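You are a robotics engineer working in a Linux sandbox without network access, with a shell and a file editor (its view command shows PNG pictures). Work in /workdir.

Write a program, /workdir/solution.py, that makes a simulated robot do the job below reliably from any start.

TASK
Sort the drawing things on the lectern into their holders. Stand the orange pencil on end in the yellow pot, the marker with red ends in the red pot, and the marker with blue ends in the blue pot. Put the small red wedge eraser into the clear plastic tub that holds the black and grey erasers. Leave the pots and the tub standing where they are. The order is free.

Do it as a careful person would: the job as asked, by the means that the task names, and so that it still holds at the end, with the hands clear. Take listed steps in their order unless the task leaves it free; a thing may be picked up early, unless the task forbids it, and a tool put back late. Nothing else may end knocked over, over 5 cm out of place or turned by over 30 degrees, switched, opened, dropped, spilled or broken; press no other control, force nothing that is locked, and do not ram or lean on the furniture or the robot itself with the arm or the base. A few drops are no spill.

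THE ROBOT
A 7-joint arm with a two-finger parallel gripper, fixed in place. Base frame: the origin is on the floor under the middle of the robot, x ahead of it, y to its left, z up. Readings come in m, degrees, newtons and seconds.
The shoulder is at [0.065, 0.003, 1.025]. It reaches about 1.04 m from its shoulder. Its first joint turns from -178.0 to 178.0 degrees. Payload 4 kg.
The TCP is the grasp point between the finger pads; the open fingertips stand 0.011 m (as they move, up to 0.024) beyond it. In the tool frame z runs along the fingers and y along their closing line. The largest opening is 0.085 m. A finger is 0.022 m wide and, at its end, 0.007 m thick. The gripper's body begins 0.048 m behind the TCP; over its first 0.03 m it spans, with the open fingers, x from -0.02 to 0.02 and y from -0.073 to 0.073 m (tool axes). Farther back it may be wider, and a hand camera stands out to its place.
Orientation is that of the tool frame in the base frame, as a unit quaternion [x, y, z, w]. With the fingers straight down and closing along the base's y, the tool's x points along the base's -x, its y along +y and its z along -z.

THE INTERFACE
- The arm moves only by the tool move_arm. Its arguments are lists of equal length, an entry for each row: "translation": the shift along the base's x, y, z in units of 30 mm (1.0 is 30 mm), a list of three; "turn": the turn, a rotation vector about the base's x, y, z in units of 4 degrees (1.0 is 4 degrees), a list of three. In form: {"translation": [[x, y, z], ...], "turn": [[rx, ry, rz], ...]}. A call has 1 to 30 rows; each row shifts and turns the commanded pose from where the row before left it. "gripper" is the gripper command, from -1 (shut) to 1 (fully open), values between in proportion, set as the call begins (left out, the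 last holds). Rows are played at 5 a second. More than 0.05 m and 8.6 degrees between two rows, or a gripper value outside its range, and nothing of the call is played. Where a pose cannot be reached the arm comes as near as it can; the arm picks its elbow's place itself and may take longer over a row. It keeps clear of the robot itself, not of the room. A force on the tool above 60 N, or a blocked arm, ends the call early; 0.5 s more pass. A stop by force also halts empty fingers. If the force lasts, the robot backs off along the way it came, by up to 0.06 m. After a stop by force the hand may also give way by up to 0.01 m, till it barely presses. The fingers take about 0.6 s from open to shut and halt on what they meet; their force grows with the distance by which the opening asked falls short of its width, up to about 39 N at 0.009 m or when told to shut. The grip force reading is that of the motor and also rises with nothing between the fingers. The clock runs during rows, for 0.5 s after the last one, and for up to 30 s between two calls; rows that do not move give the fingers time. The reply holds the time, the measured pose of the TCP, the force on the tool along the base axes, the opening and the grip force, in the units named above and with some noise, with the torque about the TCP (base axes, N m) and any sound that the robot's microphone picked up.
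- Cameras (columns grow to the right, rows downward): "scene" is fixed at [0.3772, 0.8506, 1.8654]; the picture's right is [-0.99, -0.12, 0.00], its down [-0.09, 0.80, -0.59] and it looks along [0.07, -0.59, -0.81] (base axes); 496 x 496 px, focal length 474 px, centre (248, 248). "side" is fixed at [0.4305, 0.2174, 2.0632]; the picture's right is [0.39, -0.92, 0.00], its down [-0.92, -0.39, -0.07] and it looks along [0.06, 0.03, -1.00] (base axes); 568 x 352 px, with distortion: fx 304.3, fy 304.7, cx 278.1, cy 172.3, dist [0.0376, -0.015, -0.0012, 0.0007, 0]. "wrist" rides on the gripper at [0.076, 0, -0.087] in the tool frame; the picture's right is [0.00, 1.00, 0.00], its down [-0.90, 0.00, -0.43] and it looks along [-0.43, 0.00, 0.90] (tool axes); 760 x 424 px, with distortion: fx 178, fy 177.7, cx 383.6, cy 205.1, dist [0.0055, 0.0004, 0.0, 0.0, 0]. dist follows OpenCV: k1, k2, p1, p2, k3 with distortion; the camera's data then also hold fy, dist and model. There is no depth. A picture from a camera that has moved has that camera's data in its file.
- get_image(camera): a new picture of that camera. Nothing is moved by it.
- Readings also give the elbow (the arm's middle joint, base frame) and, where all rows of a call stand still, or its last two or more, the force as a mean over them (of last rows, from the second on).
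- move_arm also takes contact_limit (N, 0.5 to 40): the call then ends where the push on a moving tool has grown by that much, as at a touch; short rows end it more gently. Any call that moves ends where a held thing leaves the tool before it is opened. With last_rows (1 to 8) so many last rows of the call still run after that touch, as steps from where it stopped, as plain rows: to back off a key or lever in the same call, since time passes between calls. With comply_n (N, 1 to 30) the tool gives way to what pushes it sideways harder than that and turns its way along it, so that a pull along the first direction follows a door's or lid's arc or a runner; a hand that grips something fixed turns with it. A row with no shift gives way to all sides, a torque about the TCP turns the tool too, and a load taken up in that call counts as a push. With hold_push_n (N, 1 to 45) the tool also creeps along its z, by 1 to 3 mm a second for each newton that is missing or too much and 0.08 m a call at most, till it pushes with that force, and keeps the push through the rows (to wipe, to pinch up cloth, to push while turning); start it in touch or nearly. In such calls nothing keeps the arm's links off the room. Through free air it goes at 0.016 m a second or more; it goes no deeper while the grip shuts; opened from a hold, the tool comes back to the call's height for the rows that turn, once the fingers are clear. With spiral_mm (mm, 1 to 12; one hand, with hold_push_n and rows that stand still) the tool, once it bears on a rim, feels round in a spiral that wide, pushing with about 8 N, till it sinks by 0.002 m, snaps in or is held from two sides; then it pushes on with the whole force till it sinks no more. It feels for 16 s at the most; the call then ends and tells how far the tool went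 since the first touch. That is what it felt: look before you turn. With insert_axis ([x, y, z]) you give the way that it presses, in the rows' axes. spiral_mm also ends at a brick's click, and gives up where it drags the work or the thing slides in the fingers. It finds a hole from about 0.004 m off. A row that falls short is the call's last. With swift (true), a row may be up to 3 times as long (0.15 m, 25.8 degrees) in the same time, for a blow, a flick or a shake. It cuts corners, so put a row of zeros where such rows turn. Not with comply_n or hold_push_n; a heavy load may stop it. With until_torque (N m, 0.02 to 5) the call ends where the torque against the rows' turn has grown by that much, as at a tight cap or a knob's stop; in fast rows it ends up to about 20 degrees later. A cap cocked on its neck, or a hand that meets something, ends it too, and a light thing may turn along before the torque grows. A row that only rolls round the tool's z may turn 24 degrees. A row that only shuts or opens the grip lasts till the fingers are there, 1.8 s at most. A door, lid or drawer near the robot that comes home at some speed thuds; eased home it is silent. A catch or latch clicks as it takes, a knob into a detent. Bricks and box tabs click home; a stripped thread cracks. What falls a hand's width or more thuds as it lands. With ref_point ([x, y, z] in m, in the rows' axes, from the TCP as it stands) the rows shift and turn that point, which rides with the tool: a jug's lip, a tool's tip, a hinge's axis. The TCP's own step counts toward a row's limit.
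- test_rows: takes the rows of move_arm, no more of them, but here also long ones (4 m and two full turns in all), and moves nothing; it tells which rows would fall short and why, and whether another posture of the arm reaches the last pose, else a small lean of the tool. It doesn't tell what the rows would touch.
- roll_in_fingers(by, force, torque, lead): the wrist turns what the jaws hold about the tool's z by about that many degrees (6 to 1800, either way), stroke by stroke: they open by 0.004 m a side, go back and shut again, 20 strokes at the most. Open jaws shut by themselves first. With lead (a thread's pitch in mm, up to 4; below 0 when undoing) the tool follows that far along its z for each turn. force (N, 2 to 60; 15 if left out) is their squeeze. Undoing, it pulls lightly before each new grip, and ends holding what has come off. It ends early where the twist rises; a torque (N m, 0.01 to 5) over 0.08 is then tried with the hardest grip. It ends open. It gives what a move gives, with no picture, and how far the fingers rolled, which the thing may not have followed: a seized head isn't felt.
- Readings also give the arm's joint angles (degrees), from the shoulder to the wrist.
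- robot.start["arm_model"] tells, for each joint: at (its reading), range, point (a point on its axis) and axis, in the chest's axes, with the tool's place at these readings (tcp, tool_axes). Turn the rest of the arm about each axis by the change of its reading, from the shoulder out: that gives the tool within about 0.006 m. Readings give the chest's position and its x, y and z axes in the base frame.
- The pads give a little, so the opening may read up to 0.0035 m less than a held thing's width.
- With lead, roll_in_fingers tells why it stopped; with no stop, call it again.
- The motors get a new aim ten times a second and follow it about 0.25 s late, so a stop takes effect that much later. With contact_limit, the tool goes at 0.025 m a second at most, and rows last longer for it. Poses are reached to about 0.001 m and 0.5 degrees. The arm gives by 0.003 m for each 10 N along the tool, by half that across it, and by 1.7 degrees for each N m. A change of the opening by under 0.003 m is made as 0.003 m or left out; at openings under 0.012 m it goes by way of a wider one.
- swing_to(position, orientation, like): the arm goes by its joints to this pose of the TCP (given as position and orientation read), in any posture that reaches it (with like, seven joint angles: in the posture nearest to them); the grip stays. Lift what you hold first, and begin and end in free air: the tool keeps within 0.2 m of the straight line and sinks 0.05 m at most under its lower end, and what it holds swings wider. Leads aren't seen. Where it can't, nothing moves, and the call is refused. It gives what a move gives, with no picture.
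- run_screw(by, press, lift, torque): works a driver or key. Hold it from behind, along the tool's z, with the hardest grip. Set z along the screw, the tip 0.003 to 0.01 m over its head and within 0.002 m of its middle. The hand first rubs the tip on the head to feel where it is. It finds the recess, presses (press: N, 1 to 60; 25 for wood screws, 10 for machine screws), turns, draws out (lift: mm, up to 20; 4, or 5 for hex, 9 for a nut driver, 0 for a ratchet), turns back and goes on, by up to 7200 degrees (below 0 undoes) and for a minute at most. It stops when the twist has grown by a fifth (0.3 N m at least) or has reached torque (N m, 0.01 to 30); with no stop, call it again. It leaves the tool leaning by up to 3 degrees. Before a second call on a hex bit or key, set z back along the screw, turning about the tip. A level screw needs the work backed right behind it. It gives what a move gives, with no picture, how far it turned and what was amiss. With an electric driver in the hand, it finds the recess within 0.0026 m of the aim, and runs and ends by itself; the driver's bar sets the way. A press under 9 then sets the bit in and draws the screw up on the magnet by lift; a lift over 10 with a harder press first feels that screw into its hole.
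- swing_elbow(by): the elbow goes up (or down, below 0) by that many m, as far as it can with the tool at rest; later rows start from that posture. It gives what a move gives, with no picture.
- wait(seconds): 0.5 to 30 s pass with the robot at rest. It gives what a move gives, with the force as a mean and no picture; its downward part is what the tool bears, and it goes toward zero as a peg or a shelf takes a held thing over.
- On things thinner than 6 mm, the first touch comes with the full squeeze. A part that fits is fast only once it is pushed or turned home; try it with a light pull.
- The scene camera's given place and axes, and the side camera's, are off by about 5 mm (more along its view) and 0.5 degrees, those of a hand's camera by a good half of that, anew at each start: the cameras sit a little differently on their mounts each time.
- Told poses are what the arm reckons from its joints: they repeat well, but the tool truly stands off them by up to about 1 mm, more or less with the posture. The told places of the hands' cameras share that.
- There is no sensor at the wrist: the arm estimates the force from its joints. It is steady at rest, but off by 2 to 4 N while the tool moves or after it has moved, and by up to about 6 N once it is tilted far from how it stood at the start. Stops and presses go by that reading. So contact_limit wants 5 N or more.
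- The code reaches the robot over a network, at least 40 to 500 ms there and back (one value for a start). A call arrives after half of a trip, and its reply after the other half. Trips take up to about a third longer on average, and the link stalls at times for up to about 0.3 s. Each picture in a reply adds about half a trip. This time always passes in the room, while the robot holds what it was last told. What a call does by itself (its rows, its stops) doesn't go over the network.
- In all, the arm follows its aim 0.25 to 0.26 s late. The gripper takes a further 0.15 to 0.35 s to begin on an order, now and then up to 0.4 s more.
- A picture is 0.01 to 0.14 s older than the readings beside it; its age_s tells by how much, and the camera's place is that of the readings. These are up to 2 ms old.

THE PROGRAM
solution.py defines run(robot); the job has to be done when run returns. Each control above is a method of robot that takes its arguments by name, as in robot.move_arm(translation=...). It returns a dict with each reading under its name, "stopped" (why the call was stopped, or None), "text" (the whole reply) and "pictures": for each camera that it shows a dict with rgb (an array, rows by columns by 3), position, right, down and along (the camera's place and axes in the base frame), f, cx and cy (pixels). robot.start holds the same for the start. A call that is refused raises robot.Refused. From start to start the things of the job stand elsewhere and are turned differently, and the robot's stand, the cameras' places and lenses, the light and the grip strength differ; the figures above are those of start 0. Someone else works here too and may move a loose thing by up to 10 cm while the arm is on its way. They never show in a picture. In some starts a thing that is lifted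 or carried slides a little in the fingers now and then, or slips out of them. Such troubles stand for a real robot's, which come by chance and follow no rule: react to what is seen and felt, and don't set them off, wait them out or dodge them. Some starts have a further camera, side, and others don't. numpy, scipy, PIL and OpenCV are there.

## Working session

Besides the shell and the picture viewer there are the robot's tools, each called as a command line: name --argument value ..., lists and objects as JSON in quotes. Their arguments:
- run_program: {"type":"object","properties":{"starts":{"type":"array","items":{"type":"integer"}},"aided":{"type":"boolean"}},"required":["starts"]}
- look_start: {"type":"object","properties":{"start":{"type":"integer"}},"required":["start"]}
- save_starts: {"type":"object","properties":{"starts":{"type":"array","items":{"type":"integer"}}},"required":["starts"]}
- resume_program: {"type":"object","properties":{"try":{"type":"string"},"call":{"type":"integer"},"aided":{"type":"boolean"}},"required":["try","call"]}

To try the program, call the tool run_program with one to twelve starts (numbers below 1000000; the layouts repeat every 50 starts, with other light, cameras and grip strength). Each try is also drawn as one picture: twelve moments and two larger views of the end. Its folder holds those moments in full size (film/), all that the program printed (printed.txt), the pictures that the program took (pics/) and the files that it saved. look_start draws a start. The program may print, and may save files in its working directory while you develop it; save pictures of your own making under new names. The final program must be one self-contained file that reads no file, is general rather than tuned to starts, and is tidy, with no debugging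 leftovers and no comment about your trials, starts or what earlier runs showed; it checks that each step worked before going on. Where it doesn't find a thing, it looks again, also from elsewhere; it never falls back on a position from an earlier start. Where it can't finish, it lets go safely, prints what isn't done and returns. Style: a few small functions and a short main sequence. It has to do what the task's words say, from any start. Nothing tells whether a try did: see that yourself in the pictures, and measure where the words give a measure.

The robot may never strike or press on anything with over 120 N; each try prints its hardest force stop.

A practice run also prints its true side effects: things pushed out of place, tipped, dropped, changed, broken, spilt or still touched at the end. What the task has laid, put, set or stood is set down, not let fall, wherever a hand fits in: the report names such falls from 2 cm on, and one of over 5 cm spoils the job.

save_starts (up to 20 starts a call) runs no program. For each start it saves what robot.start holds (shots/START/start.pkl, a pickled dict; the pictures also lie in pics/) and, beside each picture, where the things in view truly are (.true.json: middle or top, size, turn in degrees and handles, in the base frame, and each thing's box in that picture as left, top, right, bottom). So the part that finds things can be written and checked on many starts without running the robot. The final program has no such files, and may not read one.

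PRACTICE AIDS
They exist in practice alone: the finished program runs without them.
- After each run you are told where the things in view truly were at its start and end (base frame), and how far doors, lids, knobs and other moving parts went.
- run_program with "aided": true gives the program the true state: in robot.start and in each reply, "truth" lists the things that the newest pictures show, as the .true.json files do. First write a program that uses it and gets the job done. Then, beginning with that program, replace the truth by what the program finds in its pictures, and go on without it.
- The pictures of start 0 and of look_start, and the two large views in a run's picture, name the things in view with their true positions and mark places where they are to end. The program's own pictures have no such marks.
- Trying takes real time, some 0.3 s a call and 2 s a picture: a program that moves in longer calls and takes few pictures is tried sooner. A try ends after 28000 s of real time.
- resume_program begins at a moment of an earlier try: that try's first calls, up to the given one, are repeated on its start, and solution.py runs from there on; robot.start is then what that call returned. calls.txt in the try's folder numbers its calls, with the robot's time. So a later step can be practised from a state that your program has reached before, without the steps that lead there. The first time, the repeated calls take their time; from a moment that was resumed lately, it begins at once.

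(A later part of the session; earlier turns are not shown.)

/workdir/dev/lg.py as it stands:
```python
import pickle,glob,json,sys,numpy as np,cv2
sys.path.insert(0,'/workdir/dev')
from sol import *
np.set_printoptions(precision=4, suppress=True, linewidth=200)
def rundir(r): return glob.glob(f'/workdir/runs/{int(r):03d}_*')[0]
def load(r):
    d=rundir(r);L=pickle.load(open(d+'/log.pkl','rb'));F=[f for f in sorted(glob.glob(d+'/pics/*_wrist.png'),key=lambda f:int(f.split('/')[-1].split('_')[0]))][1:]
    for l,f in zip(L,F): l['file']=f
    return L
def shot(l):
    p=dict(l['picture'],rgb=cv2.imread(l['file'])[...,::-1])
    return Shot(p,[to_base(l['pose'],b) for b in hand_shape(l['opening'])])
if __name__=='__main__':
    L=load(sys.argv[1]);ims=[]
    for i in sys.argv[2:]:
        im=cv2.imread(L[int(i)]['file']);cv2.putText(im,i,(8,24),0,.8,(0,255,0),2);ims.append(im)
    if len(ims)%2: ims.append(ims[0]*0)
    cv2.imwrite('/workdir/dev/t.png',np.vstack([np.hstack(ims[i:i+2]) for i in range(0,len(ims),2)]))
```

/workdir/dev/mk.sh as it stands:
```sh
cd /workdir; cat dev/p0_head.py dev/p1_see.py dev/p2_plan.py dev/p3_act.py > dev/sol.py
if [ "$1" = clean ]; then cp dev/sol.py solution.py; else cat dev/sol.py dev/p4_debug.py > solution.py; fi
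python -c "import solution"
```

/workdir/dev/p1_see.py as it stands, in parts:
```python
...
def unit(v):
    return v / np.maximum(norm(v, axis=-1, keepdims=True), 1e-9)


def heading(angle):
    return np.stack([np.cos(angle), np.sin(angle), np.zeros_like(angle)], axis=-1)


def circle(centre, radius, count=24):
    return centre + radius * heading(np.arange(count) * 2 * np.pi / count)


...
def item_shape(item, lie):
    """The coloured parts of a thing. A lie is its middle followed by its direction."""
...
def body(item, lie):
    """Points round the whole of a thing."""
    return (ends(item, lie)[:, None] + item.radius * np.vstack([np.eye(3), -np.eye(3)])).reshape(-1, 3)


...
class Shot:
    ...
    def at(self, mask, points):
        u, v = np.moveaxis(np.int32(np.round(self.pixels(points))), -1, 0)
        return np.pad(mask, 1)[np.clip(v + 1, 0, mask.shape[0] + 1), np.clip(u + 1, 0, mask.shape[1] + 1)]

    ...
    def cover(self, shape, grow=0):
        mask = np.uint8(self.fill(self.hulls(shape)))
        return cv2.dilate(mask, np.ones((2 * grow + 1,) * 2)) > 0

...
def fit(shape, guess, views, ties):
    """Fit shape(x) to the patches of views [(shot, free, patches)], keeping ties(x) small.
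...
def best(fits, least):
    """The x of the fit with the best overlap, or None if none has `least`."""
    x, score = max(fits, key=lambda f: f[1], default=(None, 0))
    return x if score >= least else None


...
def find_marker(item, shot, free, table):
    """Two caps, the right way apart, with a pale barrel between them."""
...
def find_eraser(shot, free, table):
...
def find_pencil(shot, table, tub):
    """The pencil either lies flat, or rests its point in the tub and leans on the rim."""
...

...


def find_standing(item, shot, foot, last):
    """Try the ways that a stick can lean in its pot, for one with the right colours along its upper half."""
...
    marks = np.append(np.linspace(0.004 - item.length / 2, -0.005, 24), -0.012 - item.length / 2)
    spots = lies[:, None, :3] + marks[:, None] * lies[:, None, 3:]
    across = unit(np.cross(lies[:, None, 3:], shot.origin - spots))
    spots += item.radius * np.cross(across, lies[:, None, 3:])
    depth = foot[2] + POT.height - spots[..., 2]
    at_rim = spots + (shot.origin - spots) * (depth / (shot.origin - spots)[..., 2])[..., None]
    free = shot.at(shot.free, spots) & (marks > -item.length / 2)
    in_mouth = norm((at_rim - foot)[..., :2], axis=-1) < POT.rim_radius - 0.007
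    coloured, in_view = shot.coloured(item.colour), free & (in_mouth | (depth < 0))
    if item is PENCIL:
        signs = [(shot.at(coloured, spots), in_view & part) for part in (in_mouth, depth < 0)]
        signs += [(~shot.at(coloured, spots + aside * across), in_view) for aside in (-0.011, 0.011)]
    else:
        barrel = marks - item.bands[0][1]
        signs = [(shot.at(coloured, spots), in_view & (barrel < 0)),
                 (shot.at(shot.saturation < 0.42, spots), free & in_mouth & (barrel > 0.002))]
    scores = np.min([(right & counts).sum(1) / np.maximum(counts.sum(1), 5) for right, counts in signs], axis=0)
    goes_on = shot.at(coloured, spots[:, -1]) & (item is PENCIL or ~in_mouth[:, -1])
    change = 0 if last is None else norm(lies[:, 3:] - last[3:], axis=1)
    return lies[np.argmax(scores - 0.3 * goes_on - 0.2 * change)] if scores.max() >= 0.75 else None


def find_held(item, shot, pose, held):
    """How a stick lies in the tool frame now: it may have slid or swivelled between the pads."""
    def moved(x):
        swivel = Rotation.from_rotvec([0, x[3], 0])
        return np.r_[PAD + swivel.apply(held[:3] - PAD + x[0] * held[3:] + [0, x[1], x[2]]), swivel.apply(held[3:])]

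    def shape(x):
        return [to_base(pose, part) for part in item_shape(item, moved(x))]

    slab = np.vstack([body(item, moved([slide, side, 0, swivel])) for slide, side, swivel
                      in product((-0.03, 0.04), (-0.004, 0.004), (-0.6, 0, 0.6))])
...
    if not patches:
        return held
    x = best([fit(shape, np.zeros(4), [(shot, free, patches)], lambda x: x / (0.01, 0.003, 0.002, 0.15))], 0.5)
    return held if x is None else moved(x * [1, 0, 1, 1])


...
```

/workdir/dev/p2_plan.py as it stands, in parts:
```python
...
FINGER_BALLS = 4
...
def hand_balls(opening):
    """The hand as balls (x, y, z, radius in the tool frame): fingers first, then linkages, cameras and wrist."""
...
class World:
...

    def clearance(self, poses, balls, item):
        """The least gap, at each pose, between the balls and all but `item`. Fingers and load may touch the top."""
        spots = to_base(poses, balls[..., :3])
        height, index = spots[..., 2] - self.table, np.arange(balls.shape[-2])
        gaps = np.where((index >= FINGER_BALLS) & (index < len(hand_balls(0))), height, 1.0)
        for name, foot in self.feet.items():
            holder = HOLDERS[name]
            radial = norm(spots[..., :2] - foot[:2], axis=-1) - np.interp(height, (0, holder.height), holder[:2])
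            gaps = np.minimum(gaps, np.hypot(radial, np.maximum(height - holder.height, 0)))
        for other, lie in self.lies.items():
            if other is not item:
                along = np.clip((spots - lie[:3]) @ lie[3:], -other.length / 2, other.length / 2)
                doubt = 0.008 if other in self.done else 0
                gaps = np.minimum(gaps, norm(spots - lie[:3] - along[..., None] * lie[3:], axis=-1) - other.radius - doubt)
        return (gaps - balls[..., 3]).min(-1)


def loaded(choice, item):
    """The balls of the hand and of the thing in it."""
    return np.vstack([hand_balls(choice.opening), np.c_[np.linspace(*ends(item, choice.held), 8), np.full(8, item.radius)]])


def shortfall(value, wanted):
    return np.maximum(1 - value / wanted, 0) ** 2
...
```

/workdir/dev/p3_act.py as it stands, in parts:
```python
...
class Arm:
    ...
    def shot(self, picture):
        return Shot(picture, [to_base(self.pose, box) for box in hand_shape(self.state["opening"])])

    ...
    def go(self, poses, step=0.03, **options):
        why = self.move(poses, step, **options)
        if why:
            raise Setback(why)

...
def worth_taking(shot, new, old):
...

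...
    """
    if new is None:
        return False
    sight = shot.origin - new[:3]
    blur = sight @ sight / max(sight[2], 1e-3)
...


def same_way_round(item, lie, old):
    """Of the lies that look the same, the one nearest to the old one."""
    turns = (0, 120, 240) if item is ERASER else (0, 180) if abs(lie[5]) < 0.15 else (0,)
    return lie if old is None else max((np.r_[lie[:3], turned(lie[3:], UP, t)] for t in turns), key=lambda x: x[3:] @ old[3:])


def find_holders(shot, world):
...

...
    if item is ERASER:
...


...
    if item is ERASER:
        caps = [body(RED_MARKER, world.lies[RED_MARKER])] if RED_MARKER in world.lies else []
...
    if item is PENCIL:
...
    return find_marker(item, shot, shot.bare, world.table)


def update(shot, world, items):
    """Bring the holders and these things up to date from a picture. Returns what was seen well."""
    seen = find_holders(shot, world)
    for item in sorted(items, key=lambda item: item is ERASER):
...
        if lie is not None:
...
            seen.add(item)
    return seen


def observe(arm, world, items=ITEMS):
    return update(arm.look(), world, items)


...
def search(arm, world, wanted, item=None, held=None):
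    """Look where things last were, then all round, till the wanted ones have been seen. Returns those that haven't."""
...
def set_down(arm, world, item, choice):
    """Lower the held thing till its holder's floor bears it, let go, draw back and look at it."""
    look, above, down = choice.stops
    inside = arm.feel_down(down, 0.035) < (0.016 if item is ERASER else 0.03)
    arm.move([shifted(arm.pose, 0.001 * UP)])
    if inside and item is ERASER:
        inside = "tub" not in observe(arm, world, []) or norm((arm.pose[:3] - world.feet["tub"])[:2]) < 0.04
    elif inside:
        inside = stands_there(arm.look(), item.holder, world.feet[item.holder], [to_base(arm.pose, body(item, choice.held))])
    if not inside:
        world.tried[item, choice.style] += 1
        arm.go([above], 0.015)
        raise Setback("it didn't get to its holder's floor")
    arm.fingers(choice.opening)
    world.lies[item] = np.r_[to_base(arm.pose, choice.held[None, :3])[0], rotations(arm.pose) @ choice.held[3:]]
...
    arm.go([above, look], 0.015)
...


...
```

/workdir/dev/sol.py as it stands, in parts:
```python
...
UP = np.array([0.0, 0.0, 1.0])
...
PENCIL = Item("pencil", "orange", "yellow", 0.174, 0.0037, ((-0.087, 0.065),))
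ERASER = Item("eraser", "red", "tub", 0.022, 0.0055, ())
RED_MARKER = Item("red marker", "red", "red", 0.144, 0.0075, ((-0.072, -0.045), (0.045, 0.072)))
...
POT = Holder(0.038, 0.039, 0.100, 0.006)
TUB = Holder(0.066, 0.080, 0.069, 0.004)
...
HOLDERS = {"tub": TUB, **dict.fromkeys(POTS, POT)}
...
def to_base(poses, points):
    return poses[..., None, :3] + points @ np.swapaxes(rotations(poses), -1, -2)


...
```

```bash
cd /workdir/dev; python - <<'EOF'
s=open('p1_see.py').read()
a=s.index('def resting(');b=s.index('def find_standing(')
s=s[:a]+'''def resting(item, foot):
    """The ways that a stick can stand in a pot: its foot somewhere on the floor, its side against the rim."""
    room = POT.rim_radius - 0.003 - item.radius
    spots = np.vstack([circle(0, room, 18), circle(0, room / 2, 8), np.zeros(3)])
    low, high = np.swapaxes(list(product(spots, circle(0, room, 60))), 0, 1)
    along = unit(low - high + (POT.floor - POT.height) * UP)
    lies = np.hstack([foot + low + POT.floor * UP - item.length / 2 * along, along])
    return lies[norm(low - high, axis=1) > 0.6 * room]


'''+s[b:]
s=s.replace('''    leans = heading(np.radians(np.arange(0, 360, 3)))
    lies = np.vstack([resting(item, foot, leans, back) for back in np.linspace(-0.01, 0.03, 6)])
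''','''    lies = resting(item, foot)
''')
s=s.replace('''    shaded = np.array(list(product((-0.03, 0.012), (-0.03, 0.03), (-0.05, 0.024))))
    free = shot.bare & shot.cover([to_base(pose, slab)]) & ~shot.cover([to_base(pose, shaded)])
    patches = shot.patches(item.colour, free)[:1]
''','''    shaded = np.array(list(product((0,), (-0.03, 0.03), (-0.012, 0.024))))
    free = shot.bare & shot.cover([to_base(pose, slab)]) & ~shot.cover([to_base(pose, shaded)] * (item is PENCIL))
    patches = shot.patches(item.colour, free)[:2]
''')
open('p1_see.py','w').write(s)

s=open('p3_act.py').read()
a=s.index('def find_item(');b=s.index('def observe(')
s=s[:a]+'''def find_put_away(shot, world, item):
    foot = world.feet[item.holder]
    if item is ERASER:
        return find_eraser(shot, shot.bare & shot.cover([circle(foot, TUB.foot_radius + 0.005)]), world.table + TUB.floor)
    return find_standing(item, shot, foot, world.lies.get(item))


def find_loose(shot, world, item):
    if item is ERASER:
        caps = [body(RED_MARKER, world.lies[RED_MARKER])] if RED_MARKER in world.lies else []
        return find_eraser(shot, shot.bare & ~shot.cover(caps, 3), world.table)
    if item is PENCIL:
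        return find_pencil(shot, world.table, world.feet["tub"]) if "tub" in world.feet else None
    return find_marker(item, shot, shot.bare, world.table)


def update(shot, world, items):
    """Bring the holders and these things up to date from a picture. Returns what was seen well."""
    seen = find_holders(shot, world)
    for item in sorted(items, key=lambda item: item is ERASER):
        last, lie = world.lies.get(item), find_put_away(shot, world, item) if item.holder in seen else None
        if lie is not None:
            world.done.add(item)
        elif item not in world.done:
            lie = find_loose(shot, world, item)
        if worth_taking(shot, lie, last):
            world.lies[item] = same_way_round(item, lie, last)
            seen.add(item)
    return seen


'''+s[b:]
s=s.replace('''    return blur < 0.8 or (blur < 2 and (old is None or norm(new[:3] - old[:3]) > 0.03))
''','''    shift = 0.1 if old is None else norm(new[:3] - old[:3])
    return (blur < 0.8 or (blur < 2 and shift > 0.03)) and (shift < 0.13 or shot.at(shot.free, old[:3]))
''')
s=s.replace('''    """Whether a sighting is to replace what is known: a far and flat view only tells of a clear shift."""
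''','''    """Whether a sighting is to replace what is known.

    A far and flat view only tells of a clear shift, and a jump counts only if the old place is in view too.
    """
''')
s=s.replace('''    arm.go([above, look], 0.015)
    observe(arm, world, [item])
''','''    world.done.add(item)
    arm.go([above, look], 0.015)
    if item not in observe(arm, world, [item]):
        world.done -= search(arm, world, {item})
''')
open('p3_act.py','w').write(s)
EOF
sh mk.sh; python replay.py 6 0 99 | cut -c1-150; python replay.py 5 30 60 | cut -c1-150
```

```text
0 red[ 2  5 -1] blu[ 3  6 -1] ERA[ 6  1 -2] BLU[ 3  9 -2] 0.8s
1 tub[ 6  2 -1] yel[ 4  3 -1] red[ 3  4 -1] blu[ 3  7 -1] PEN[5 1 0] ERA[ 6  1 -2] 0.8s
2 tub[ 8  4 -1] yel[ 5  1 -1] red[ 3  4 -1] PEN[6 1 0] ERA[ 6  0 -2] RED[ 3  4 -2] 0.7s
3 tub[ 2  4 -1] yel[-2  2 -1] PEN[-1  2  0] ERA[ 1  2 -2] 0.5s
4 tub[ 3  0 -1] yel[ 1 -2 -1] PEN[ 3 -2  0] ERA[ 3 -4 -2] 0.4s
5 tub[ 7  3 -1] yel[ 5  1 -1] red[ 4  4 -1] PEN[6 1 0] ERA[ 6  0 -2] RED[ 3  4 -2] 0.6s
6 tub[ 2  4 -1] yel[-3  3 -1] PEN[1 2 0] ERA[ 0  2 -2] 0.4s
7 tub[ 8  3 -1] yel[ 6  1 -1] red[ 3  5 -1] PEN[6 1 0] ERA[ 6  1 -2] RED[ 3  5 -2] 0.6s
8 tub[ 6  3 -1] red[ 3  4 -1] PEN[5 1 0] ERA[ 5  0 -2] 0.5s
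9 tub[ 2  4 -1] yel[-3  2 -1] PEN[-1  2  0] ERA[ 0  2 -2] 0.4s
10 tub[ 0  3 -1] yel[-1  2 -1] PEN[ 0  2 -1] ERA[ 0  1 -2] 0.4s
11 yel[-2  5 -1] 0.2s
   held [-0.0081  0.     -0.0125  0.0829  0.     -0.142 ] [  1  -1 -19] [ 1 -2 -5]
12 yel[-1  4 -2] PEN*[ 5 -2 12] ERA[ 1 -1 -2] 0.3s
13 yel[-2  4 -1] PEN*[ 5 -6 11] 0.3s
14 tub[ 7  2 -1] red[ 3  4 -1] blu[ 3  7 -1] ERA[ 6  1 -2] 0.6s
15 tub[ 5  1 -1] red[ 3  2 -1] blu[ 2  5 -1] 0.3s
16 tub[ 2  1 -1] yel[ 1  4 -1] PEN*[-11 -25  10] ERA[ 1  1 -2] 0.5s
17 yel[ 0  2 -1] ERA[ 1 -1 -2] 0.6s
18 tub[ 5  1 -1] yel[ 6  2 -1] red[ 3  3 -1] blu[ 3  5 -1] PEN*[-9 -7 -1] ERA[ 6  0 -2] 0.8s
19 tub[ 4 -1 -1] red[ 2 -3 -1] ERA[ 3 -3 -2] RED[ 1 -1 -2] 0.5s
20 tub[ 6  1 -1] ERA[ 3 -3 -2] 0.3s
21 tub[ 5  3 -1] yel[ 5  1 -1] red[ 3  3 -1] blu[ 2  5 -1] PEN*[-11 -10   0] ERA[ 6  0 -2] 0.6s
22 tub[-1  2 -1] yel[-1  0 -1] PEN*[-12 -48   3] ERA[ 0  0 -2] 0.5s
23 tub[ 4  0 -1] yel[ 1 -2 -1] PEN*[-7 -4  0] ERA[ 2 -4 -2] 0.4s
24 tub[ 6 -1 -1] yel[-1 -1 -1] PEN*[-10  -5   0] ERA[ 3 -3 -2] 0.4s
25 0.2s
26 0.1s
27 0.3s
28 tub[4 4 1] yel[3 6 1] red[2 4 1] PEN*[ 1 -7 13] RED[2 4 1] BLU[3 7 1] 0.4s
29 yel[1 4 1] red[3 4 1] PEN*[ 6 -8 14] RED[3 4 1] 0.3s
30 yel[1 3 1] PEN*[ 28 -52   1] RED[2 3 1] 0.2s
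31 red[ 1 -3  1] blu[ 0 -5  1] 0.2s
   held [ 0.0025  0.      0.0029 -0.0118  0.      0.0199] [ 1 -1  1] [ 1 -2 -3]
32 red[ 2 -3  1] 0.3s
33 blu[-1 -7  1] 0.2s
34 tub[5 4 1] yel[4 6 1] red[2 3 1] blu[2 5 1] PEN*[ -8 -44   6] ERA[ 123 -280    5] RED*[2 7 4] BLU[2 7 1] 0.5s
35 red[2 5 1] blu[1 5 1] ERA[6 6 1] RED*[9 5 2] BLU[2 6 1] 0.5s
36 BLU[-1  4  1] 0.2s
37 BLU[-1  3  1] 0.2s
38 yel[-3  2  1] red[-4  2  1] blu[-5  0  1] 0.2s
   held [ 0.0023 -0.     -0.0064  0.0038  0.     -0.0928] [ 2  1 -5] [-3  3  0]
39 blu[-3  1  1] 0.1s
40 yel[-3  2  1] red[-4  2  1] blu[-6  0  1] 0.2s
41 tub[4 3 1] blu[2 4 1] ERA[10  5  1] BLU*[11 30  2] 0.5s
42 tub[7 4 1] yel[6 2 1] blu[3 4 1] PEN*[-1 -1  5] BLU*[  5 -20   1] 0.4s
43 tub[5 4 1] yel[4 6 1] red[3 2 1] blu[2 5 1] RED*[5 3 2] BLU*[ 4 15  8] 0.5s
30 tub[ 3 -1  2] 0.2s
31 tub[ 3 -2  2] ERA*[ 5 -1  1] 0.4s
32 tub[5 4 2] yel[4 6 2] red[2 3 2] blu[1 4 2] ERA*[4 6 1] RED[4 4 1] BLU[3 7 1] 0.6s
33 yel[0 4 2] red[2 3 2] RED[2 4 1] 0.3s
34 yel[1 4 2] RED[2 3 1] 0.2s
35 yel[-4  6  1] red[-5  2  1] 0.2s
   held [-0.      0.      0.0042 -0.0074  0.      0.0126] [-2  2 -2] [ 1  0 -4]
36 yel[-3  5  1] 0.2s
   held [ 0.0022  0.     -0.0074  0.0785  0.     -0.1636] [ 3 -2 -4] [-2  3 -1]
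37 yel[-4  6  1] 0.2s
38 tub[5 4 1] yel[3 6 1] red[2 3 1] blu[1 4 1] ERA*[4 5 1] RED*[3 9 1] BLU[2 7 1] 0.6s
39 blu[-2  4  1] BLU[-1  4  1] 0.2s
40 BLU[-1  5  1] 0.2s
41 0.1s
42 0.1s
43 0.1s
44 tub[5 3 1] yel[3 6 1] red[2 3 1] blu[1 4 1] ERA*[3 5 1] RED*[2 9 1] BLU[3 7 1] 0.5s
45 blu[-3  5  1] BLU[-1  5  1] 0.2s
46 BLU[0 4 1] 0.2s
47 0.1s
48 0.1s
49 0.1s
50 tub[4 4 1] yel[3 6 1] red[2 3 1] blu[1 4 1] ERA*[4 5 0] RED*[ 5 10  1] BLU[3 7 0] 0.5s
51 red[1 6 1] blu[1 5 1] RED*[-5  3  0] BLU[2 6 0] 0.4s
52 tub[5 2 1] yel[7 4 1] red[4 2 1] blu[3 3 1] ERA*[5 3 0] RED*[13  4  4] 0.5s
53 blu[2 4 1] BLU[3 6 0] 0.3s
54 blu[1 5 1] BLU[2 6 0] 0.4s
55 tub[6 1 1] yel[3 1 1] red[4 3 1] ERA*[6 2 0] RED*[-5 -7  0] 0.6s
56 red[0 6 1] blu[2 7 1] 0.4s
57 tub[5 4 1] yel[3 6 1] red[2 3 1] blu[2 4 1] ERA*[3 5 0] RED*[ 5 10  1] BLU[3 7 0] 0.5s
58 red[1 6 1] blu[2 5 1] RED*[-5  4  0] BLU[3 7 0] 0.4s
59 tub[5 2 1] yel[6 5 1] red[4 3 1] blu[3 4 1] ERA*[4 3 0] RED*[13  4  4] 0.6s
```

```bash
cd /workdir/dev; python - <<'EOF'
s=open('p1_see.py').read()
s=s.replace('''        return [to_base(pose, part) for part in item_shape(item, moved(x))]
''','''        return [to_base(pose, part) for part in item_shape(item._replace(radius=item.radius + x[4]), moved(x))]
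''')
s=s.replace("np.zeros(4), [(shot, free, patches)], lambda x: x / (0.01, 0.003, 0.002, 0.15))","np.zeros(5), [(shot, free, patches)], lambda x: x / doubts)")
s=s.replace('''    x = best([fit(shape, np.zeros(5)''','''    doubts = (0.01, 0.003, 0.002, 0.15, 0.0005)
    x = best([fit(shape, np.zeros(5)''')
s=s.replace("moved(x * [1, 0, 1, 1])","moved(x * [1, 0, 1, 1, 0])")
open('p1_see.py','w').write(s)
EOF
sh mk.sh; python replay.py 6 0 40 | grep held; python replay.py 5 30 40 | grep held
cat > t7.py <<'EOF'
from lg import *
import inspect,sol
src=inspect.getsource(find_standing).replace('    return lies[np','    return lies,scores,goes_on,signs\n    return lies[np');exec(src)
L=load(6)
for i in (22,34,16):
    l=L[i];s=shot(l);t=[t for t in l['truth'] if 'pencil' in t['name']][0];print(t)
    lies,sc,go,signs=find_standing(PENCIL,s,l['feet']['yellow'],None)
    d=norm(lies[:,:3]-t['centre'],axis=1);k=np.argmax(np.where(d<.01,sc,-1));j=np.argmax(sc-.3*go)
    for q in(k,j): print(i,d[q].round(3),sc[q],go[q],[((r&c)[q].sum(),c[q].sum()) for r,c in signs])
EOF
python t7.py
```

```text
   held [-0.0067 -0.     -0.0101  0.0666  0.     -0.1095] [  1  -1 -17] [ 1 -2 -5]
   held [ 0.0018  0.      0.0031 -0.0074  0.      0.0126] [ 1 -1  1] [ 1 -2 -3]
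   held [ 0.0016  0.     -0.008   0.0031  0.     -0.1239] [ 2  1 -6] [-3  3  0]
   held [-0.      0.      0.0043 -0.0075  0.      0.0128] [-2  2 -2] [ 1  0 -4]
   held [ 0.0022 -0.     -0.0075  0.0798  0.     -0.1672] [ 3 -2 -4] [-2  3 -1]
{'name': 'drawing pencil', 'centre': [0.479, 0.024, 1.036], 'size': [0.174, 0.008, 0.007], 'yaw': 112.0, 'tilt': 86, 'foot_top_z': [0.949, 1.123]}
22 0.006 0.8 False [(np.int64(4), np.int64(4)), (np.int64(21), np.int64(21)), (np.int64(24), np.int64(24)), (np.int64(24), np.int64(24))]
22 0.012 1.0 False [(np.int64(5), np.int64(5)), (np.int64(19), np.int64(19)), (np.int64(24), np.int64(24)), (np.int64(24), np.int64(24))]
{'name': 'drawing pencil', 'centre': [0.479, 0.024, 1.036], 'size': [0.174, 0.008, 0.007], 'yaw': 112.0, 'tilt': 86, 'foot_top_z': [0.949, 1.123]}
34 0.006 0.4 False [(np.int64(2), np.int64(2)), (np.int64(6), np.int64(7)), (np.int64(9), np.int64(9)), (np.int64(9), np.int64(9))]
34 0.049 0.7619047619047619 False [(np.int64(16), np.int64(17)), (np.int64(16), np.int64(21)), (np.int64(21), np.int64(21)), (np.int64(21), np.int64(21))]
{'name': 'drawing pencil', 'centre': [0.479, 0.024, 1.036], 'size': [0.174, 0.008, 0.007], 'yaw': 112.0, 'tilt': 86, 'foot_top_z': [0.949, 1.123]}
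16 0.009 0.0 False [(np.int64(0), np.int64(0)), (np.int64(0), np.int64(0)), (np.int64(0), np.int64(0)), (np.int64(0), np.int64(0))]
16 0.029 0.8 False [(np.int64(4), np.int64(4)), (np.int64(5), np.int64(5)), (np.int64(5), np.int64(5)), (np.int64(5), np.int64(5))]
```

```bash
cd /workdir/dev; python - <<'EOF'
s=open('p1_see.py').read()
s=s.replace('''    lies = np.hstack([foot + low + POT.floor * UP - item.length / 2 * along, along])
    return lies[norm(low - high, axis=1) > 0.6 * room]
''','''    return np.hstack([foot + low + POT.floor * UP - item.length / 2 * along, along])
''')
s=s.replace("(-0.03, 0.03), (-0.012, 0.024))))","(-0.03, 0.03), (-0.012, 0.034))))")
s=s.replace("np.maximum(counts.sum(1), 5)","np.maximum(counts.sum(1), 4)")
s=s.replace("doubts = (0.01, 0.003, 0.002, 0.15, 0.0005)","doubts = (0.01, 0.003, 0.002, 0.07, 0.0005)")
open('p1_see.py','w').write(s)
s=open('p2_plan.py').read()
a=s.index('    def clearance(');b=s.index('def loaded(')
s=s[:a]+'''    def clearance(self, poses, balls, item):
        """The least gap, at each pose, between the balls and all but `item`. Fingers and load may touch the top."""
        spots, radii = to_base(poses, balls[..., :3]), balls[..., 3]
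        height, index = spots[..., 2] - self.table, np.arange(balls.shape[-2])

        def from_holder(name, top):
            holder = HOLDERS[name]
            radial = norm(spots[..., :2] - self.feet[name][:2], axis=-1) - np.interp(height, (0, holder.height), holder[:2])
            return np.hypot(radial, np.maximum(height - top, 0))

        gaps = [np.where((index >= FINGER_BALLS) & (index < len(hand_balls(0))), height, 1.0)]
        gaps += [from_holder(name, HOLDERS[name].height) for name in self.feet]
        for other in self.lies.keys() - {item}:
            middle, along = np.split(self.lies[other], 2)
            reach = np.clip((spots - middle) @ along, -other.length / 2, other.length / 2)
            gaps.append(norm(spots - middle - reach[..., None] * along, axis=-1) - other.radius)
            if other in self.done and other is not ERASER:
                # Its lean is in doubt, so the room above its pot is better left alone.
                gaps += [gaps[-1] - 0.008, np.maximum(from_holder(other.holder, other.length), radii + 0.01)]
        return (np.min(gaps, axis=0) - radii).min(-1)


'''+s[b:]
open('p2_plan.py','w').write(s)
EOF
sh mk.sh; python replay.py 6 0 44 | grep -o -E 'held.*|^[0-9]+|PEN\*\[[^]]*\]' | tr '\n' ' '; python replay.py 5 30 40 | grep held
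```

```text
0 1 2 3 4 5 6 7 8 9 10 11 held [-0.0042  0.     -0.006   0.0348  0.     -0.0532] [  1  -1 -12] [ 1 -2 -5] 12 PEN*[6 8 5] 13 PEN*[7 1 7] 14 15 16 PEN*[-11 -25  10] 17 18 PEN*[-9 -7 -1] 19 20 21 PEN*[-11 -10   0] 22 PEN*[-12 -48   3] 23 PEN*[-7 -4  0] 24 PEN*[-8 -4  0] 25 26 27 28 PEN*[ 1 -7 13] 29 PEN*[ 6 -8 14] 30 PEN*[ 29 -53  -1] 31 held [ 0.0018  0.      0.0031 -0.007   0.      0.0119] [ 1 -1  1] [ 1 -2 -3] 32 33 34 PEN*[ -1 -53  -1] 35 36 37 38 held [ 0.0022  0.     -0.0069  0.0037  0.     -0.1028] [ 2  1 -5] [-3  3  0] 39 40 41 42 PEN*[ 1  3 -1] 43 PEN*[ -3 -49   1]    held [-0.0001  0.      0.0043 -0.0072  0.      0.0122] [-2  2 -2] [ 1  0 -4]
   held [ 0.0025  0.     -0.0072  0.0732  0.     -0.1496] [ 3 -2 -3] [-2  3 -1]
```

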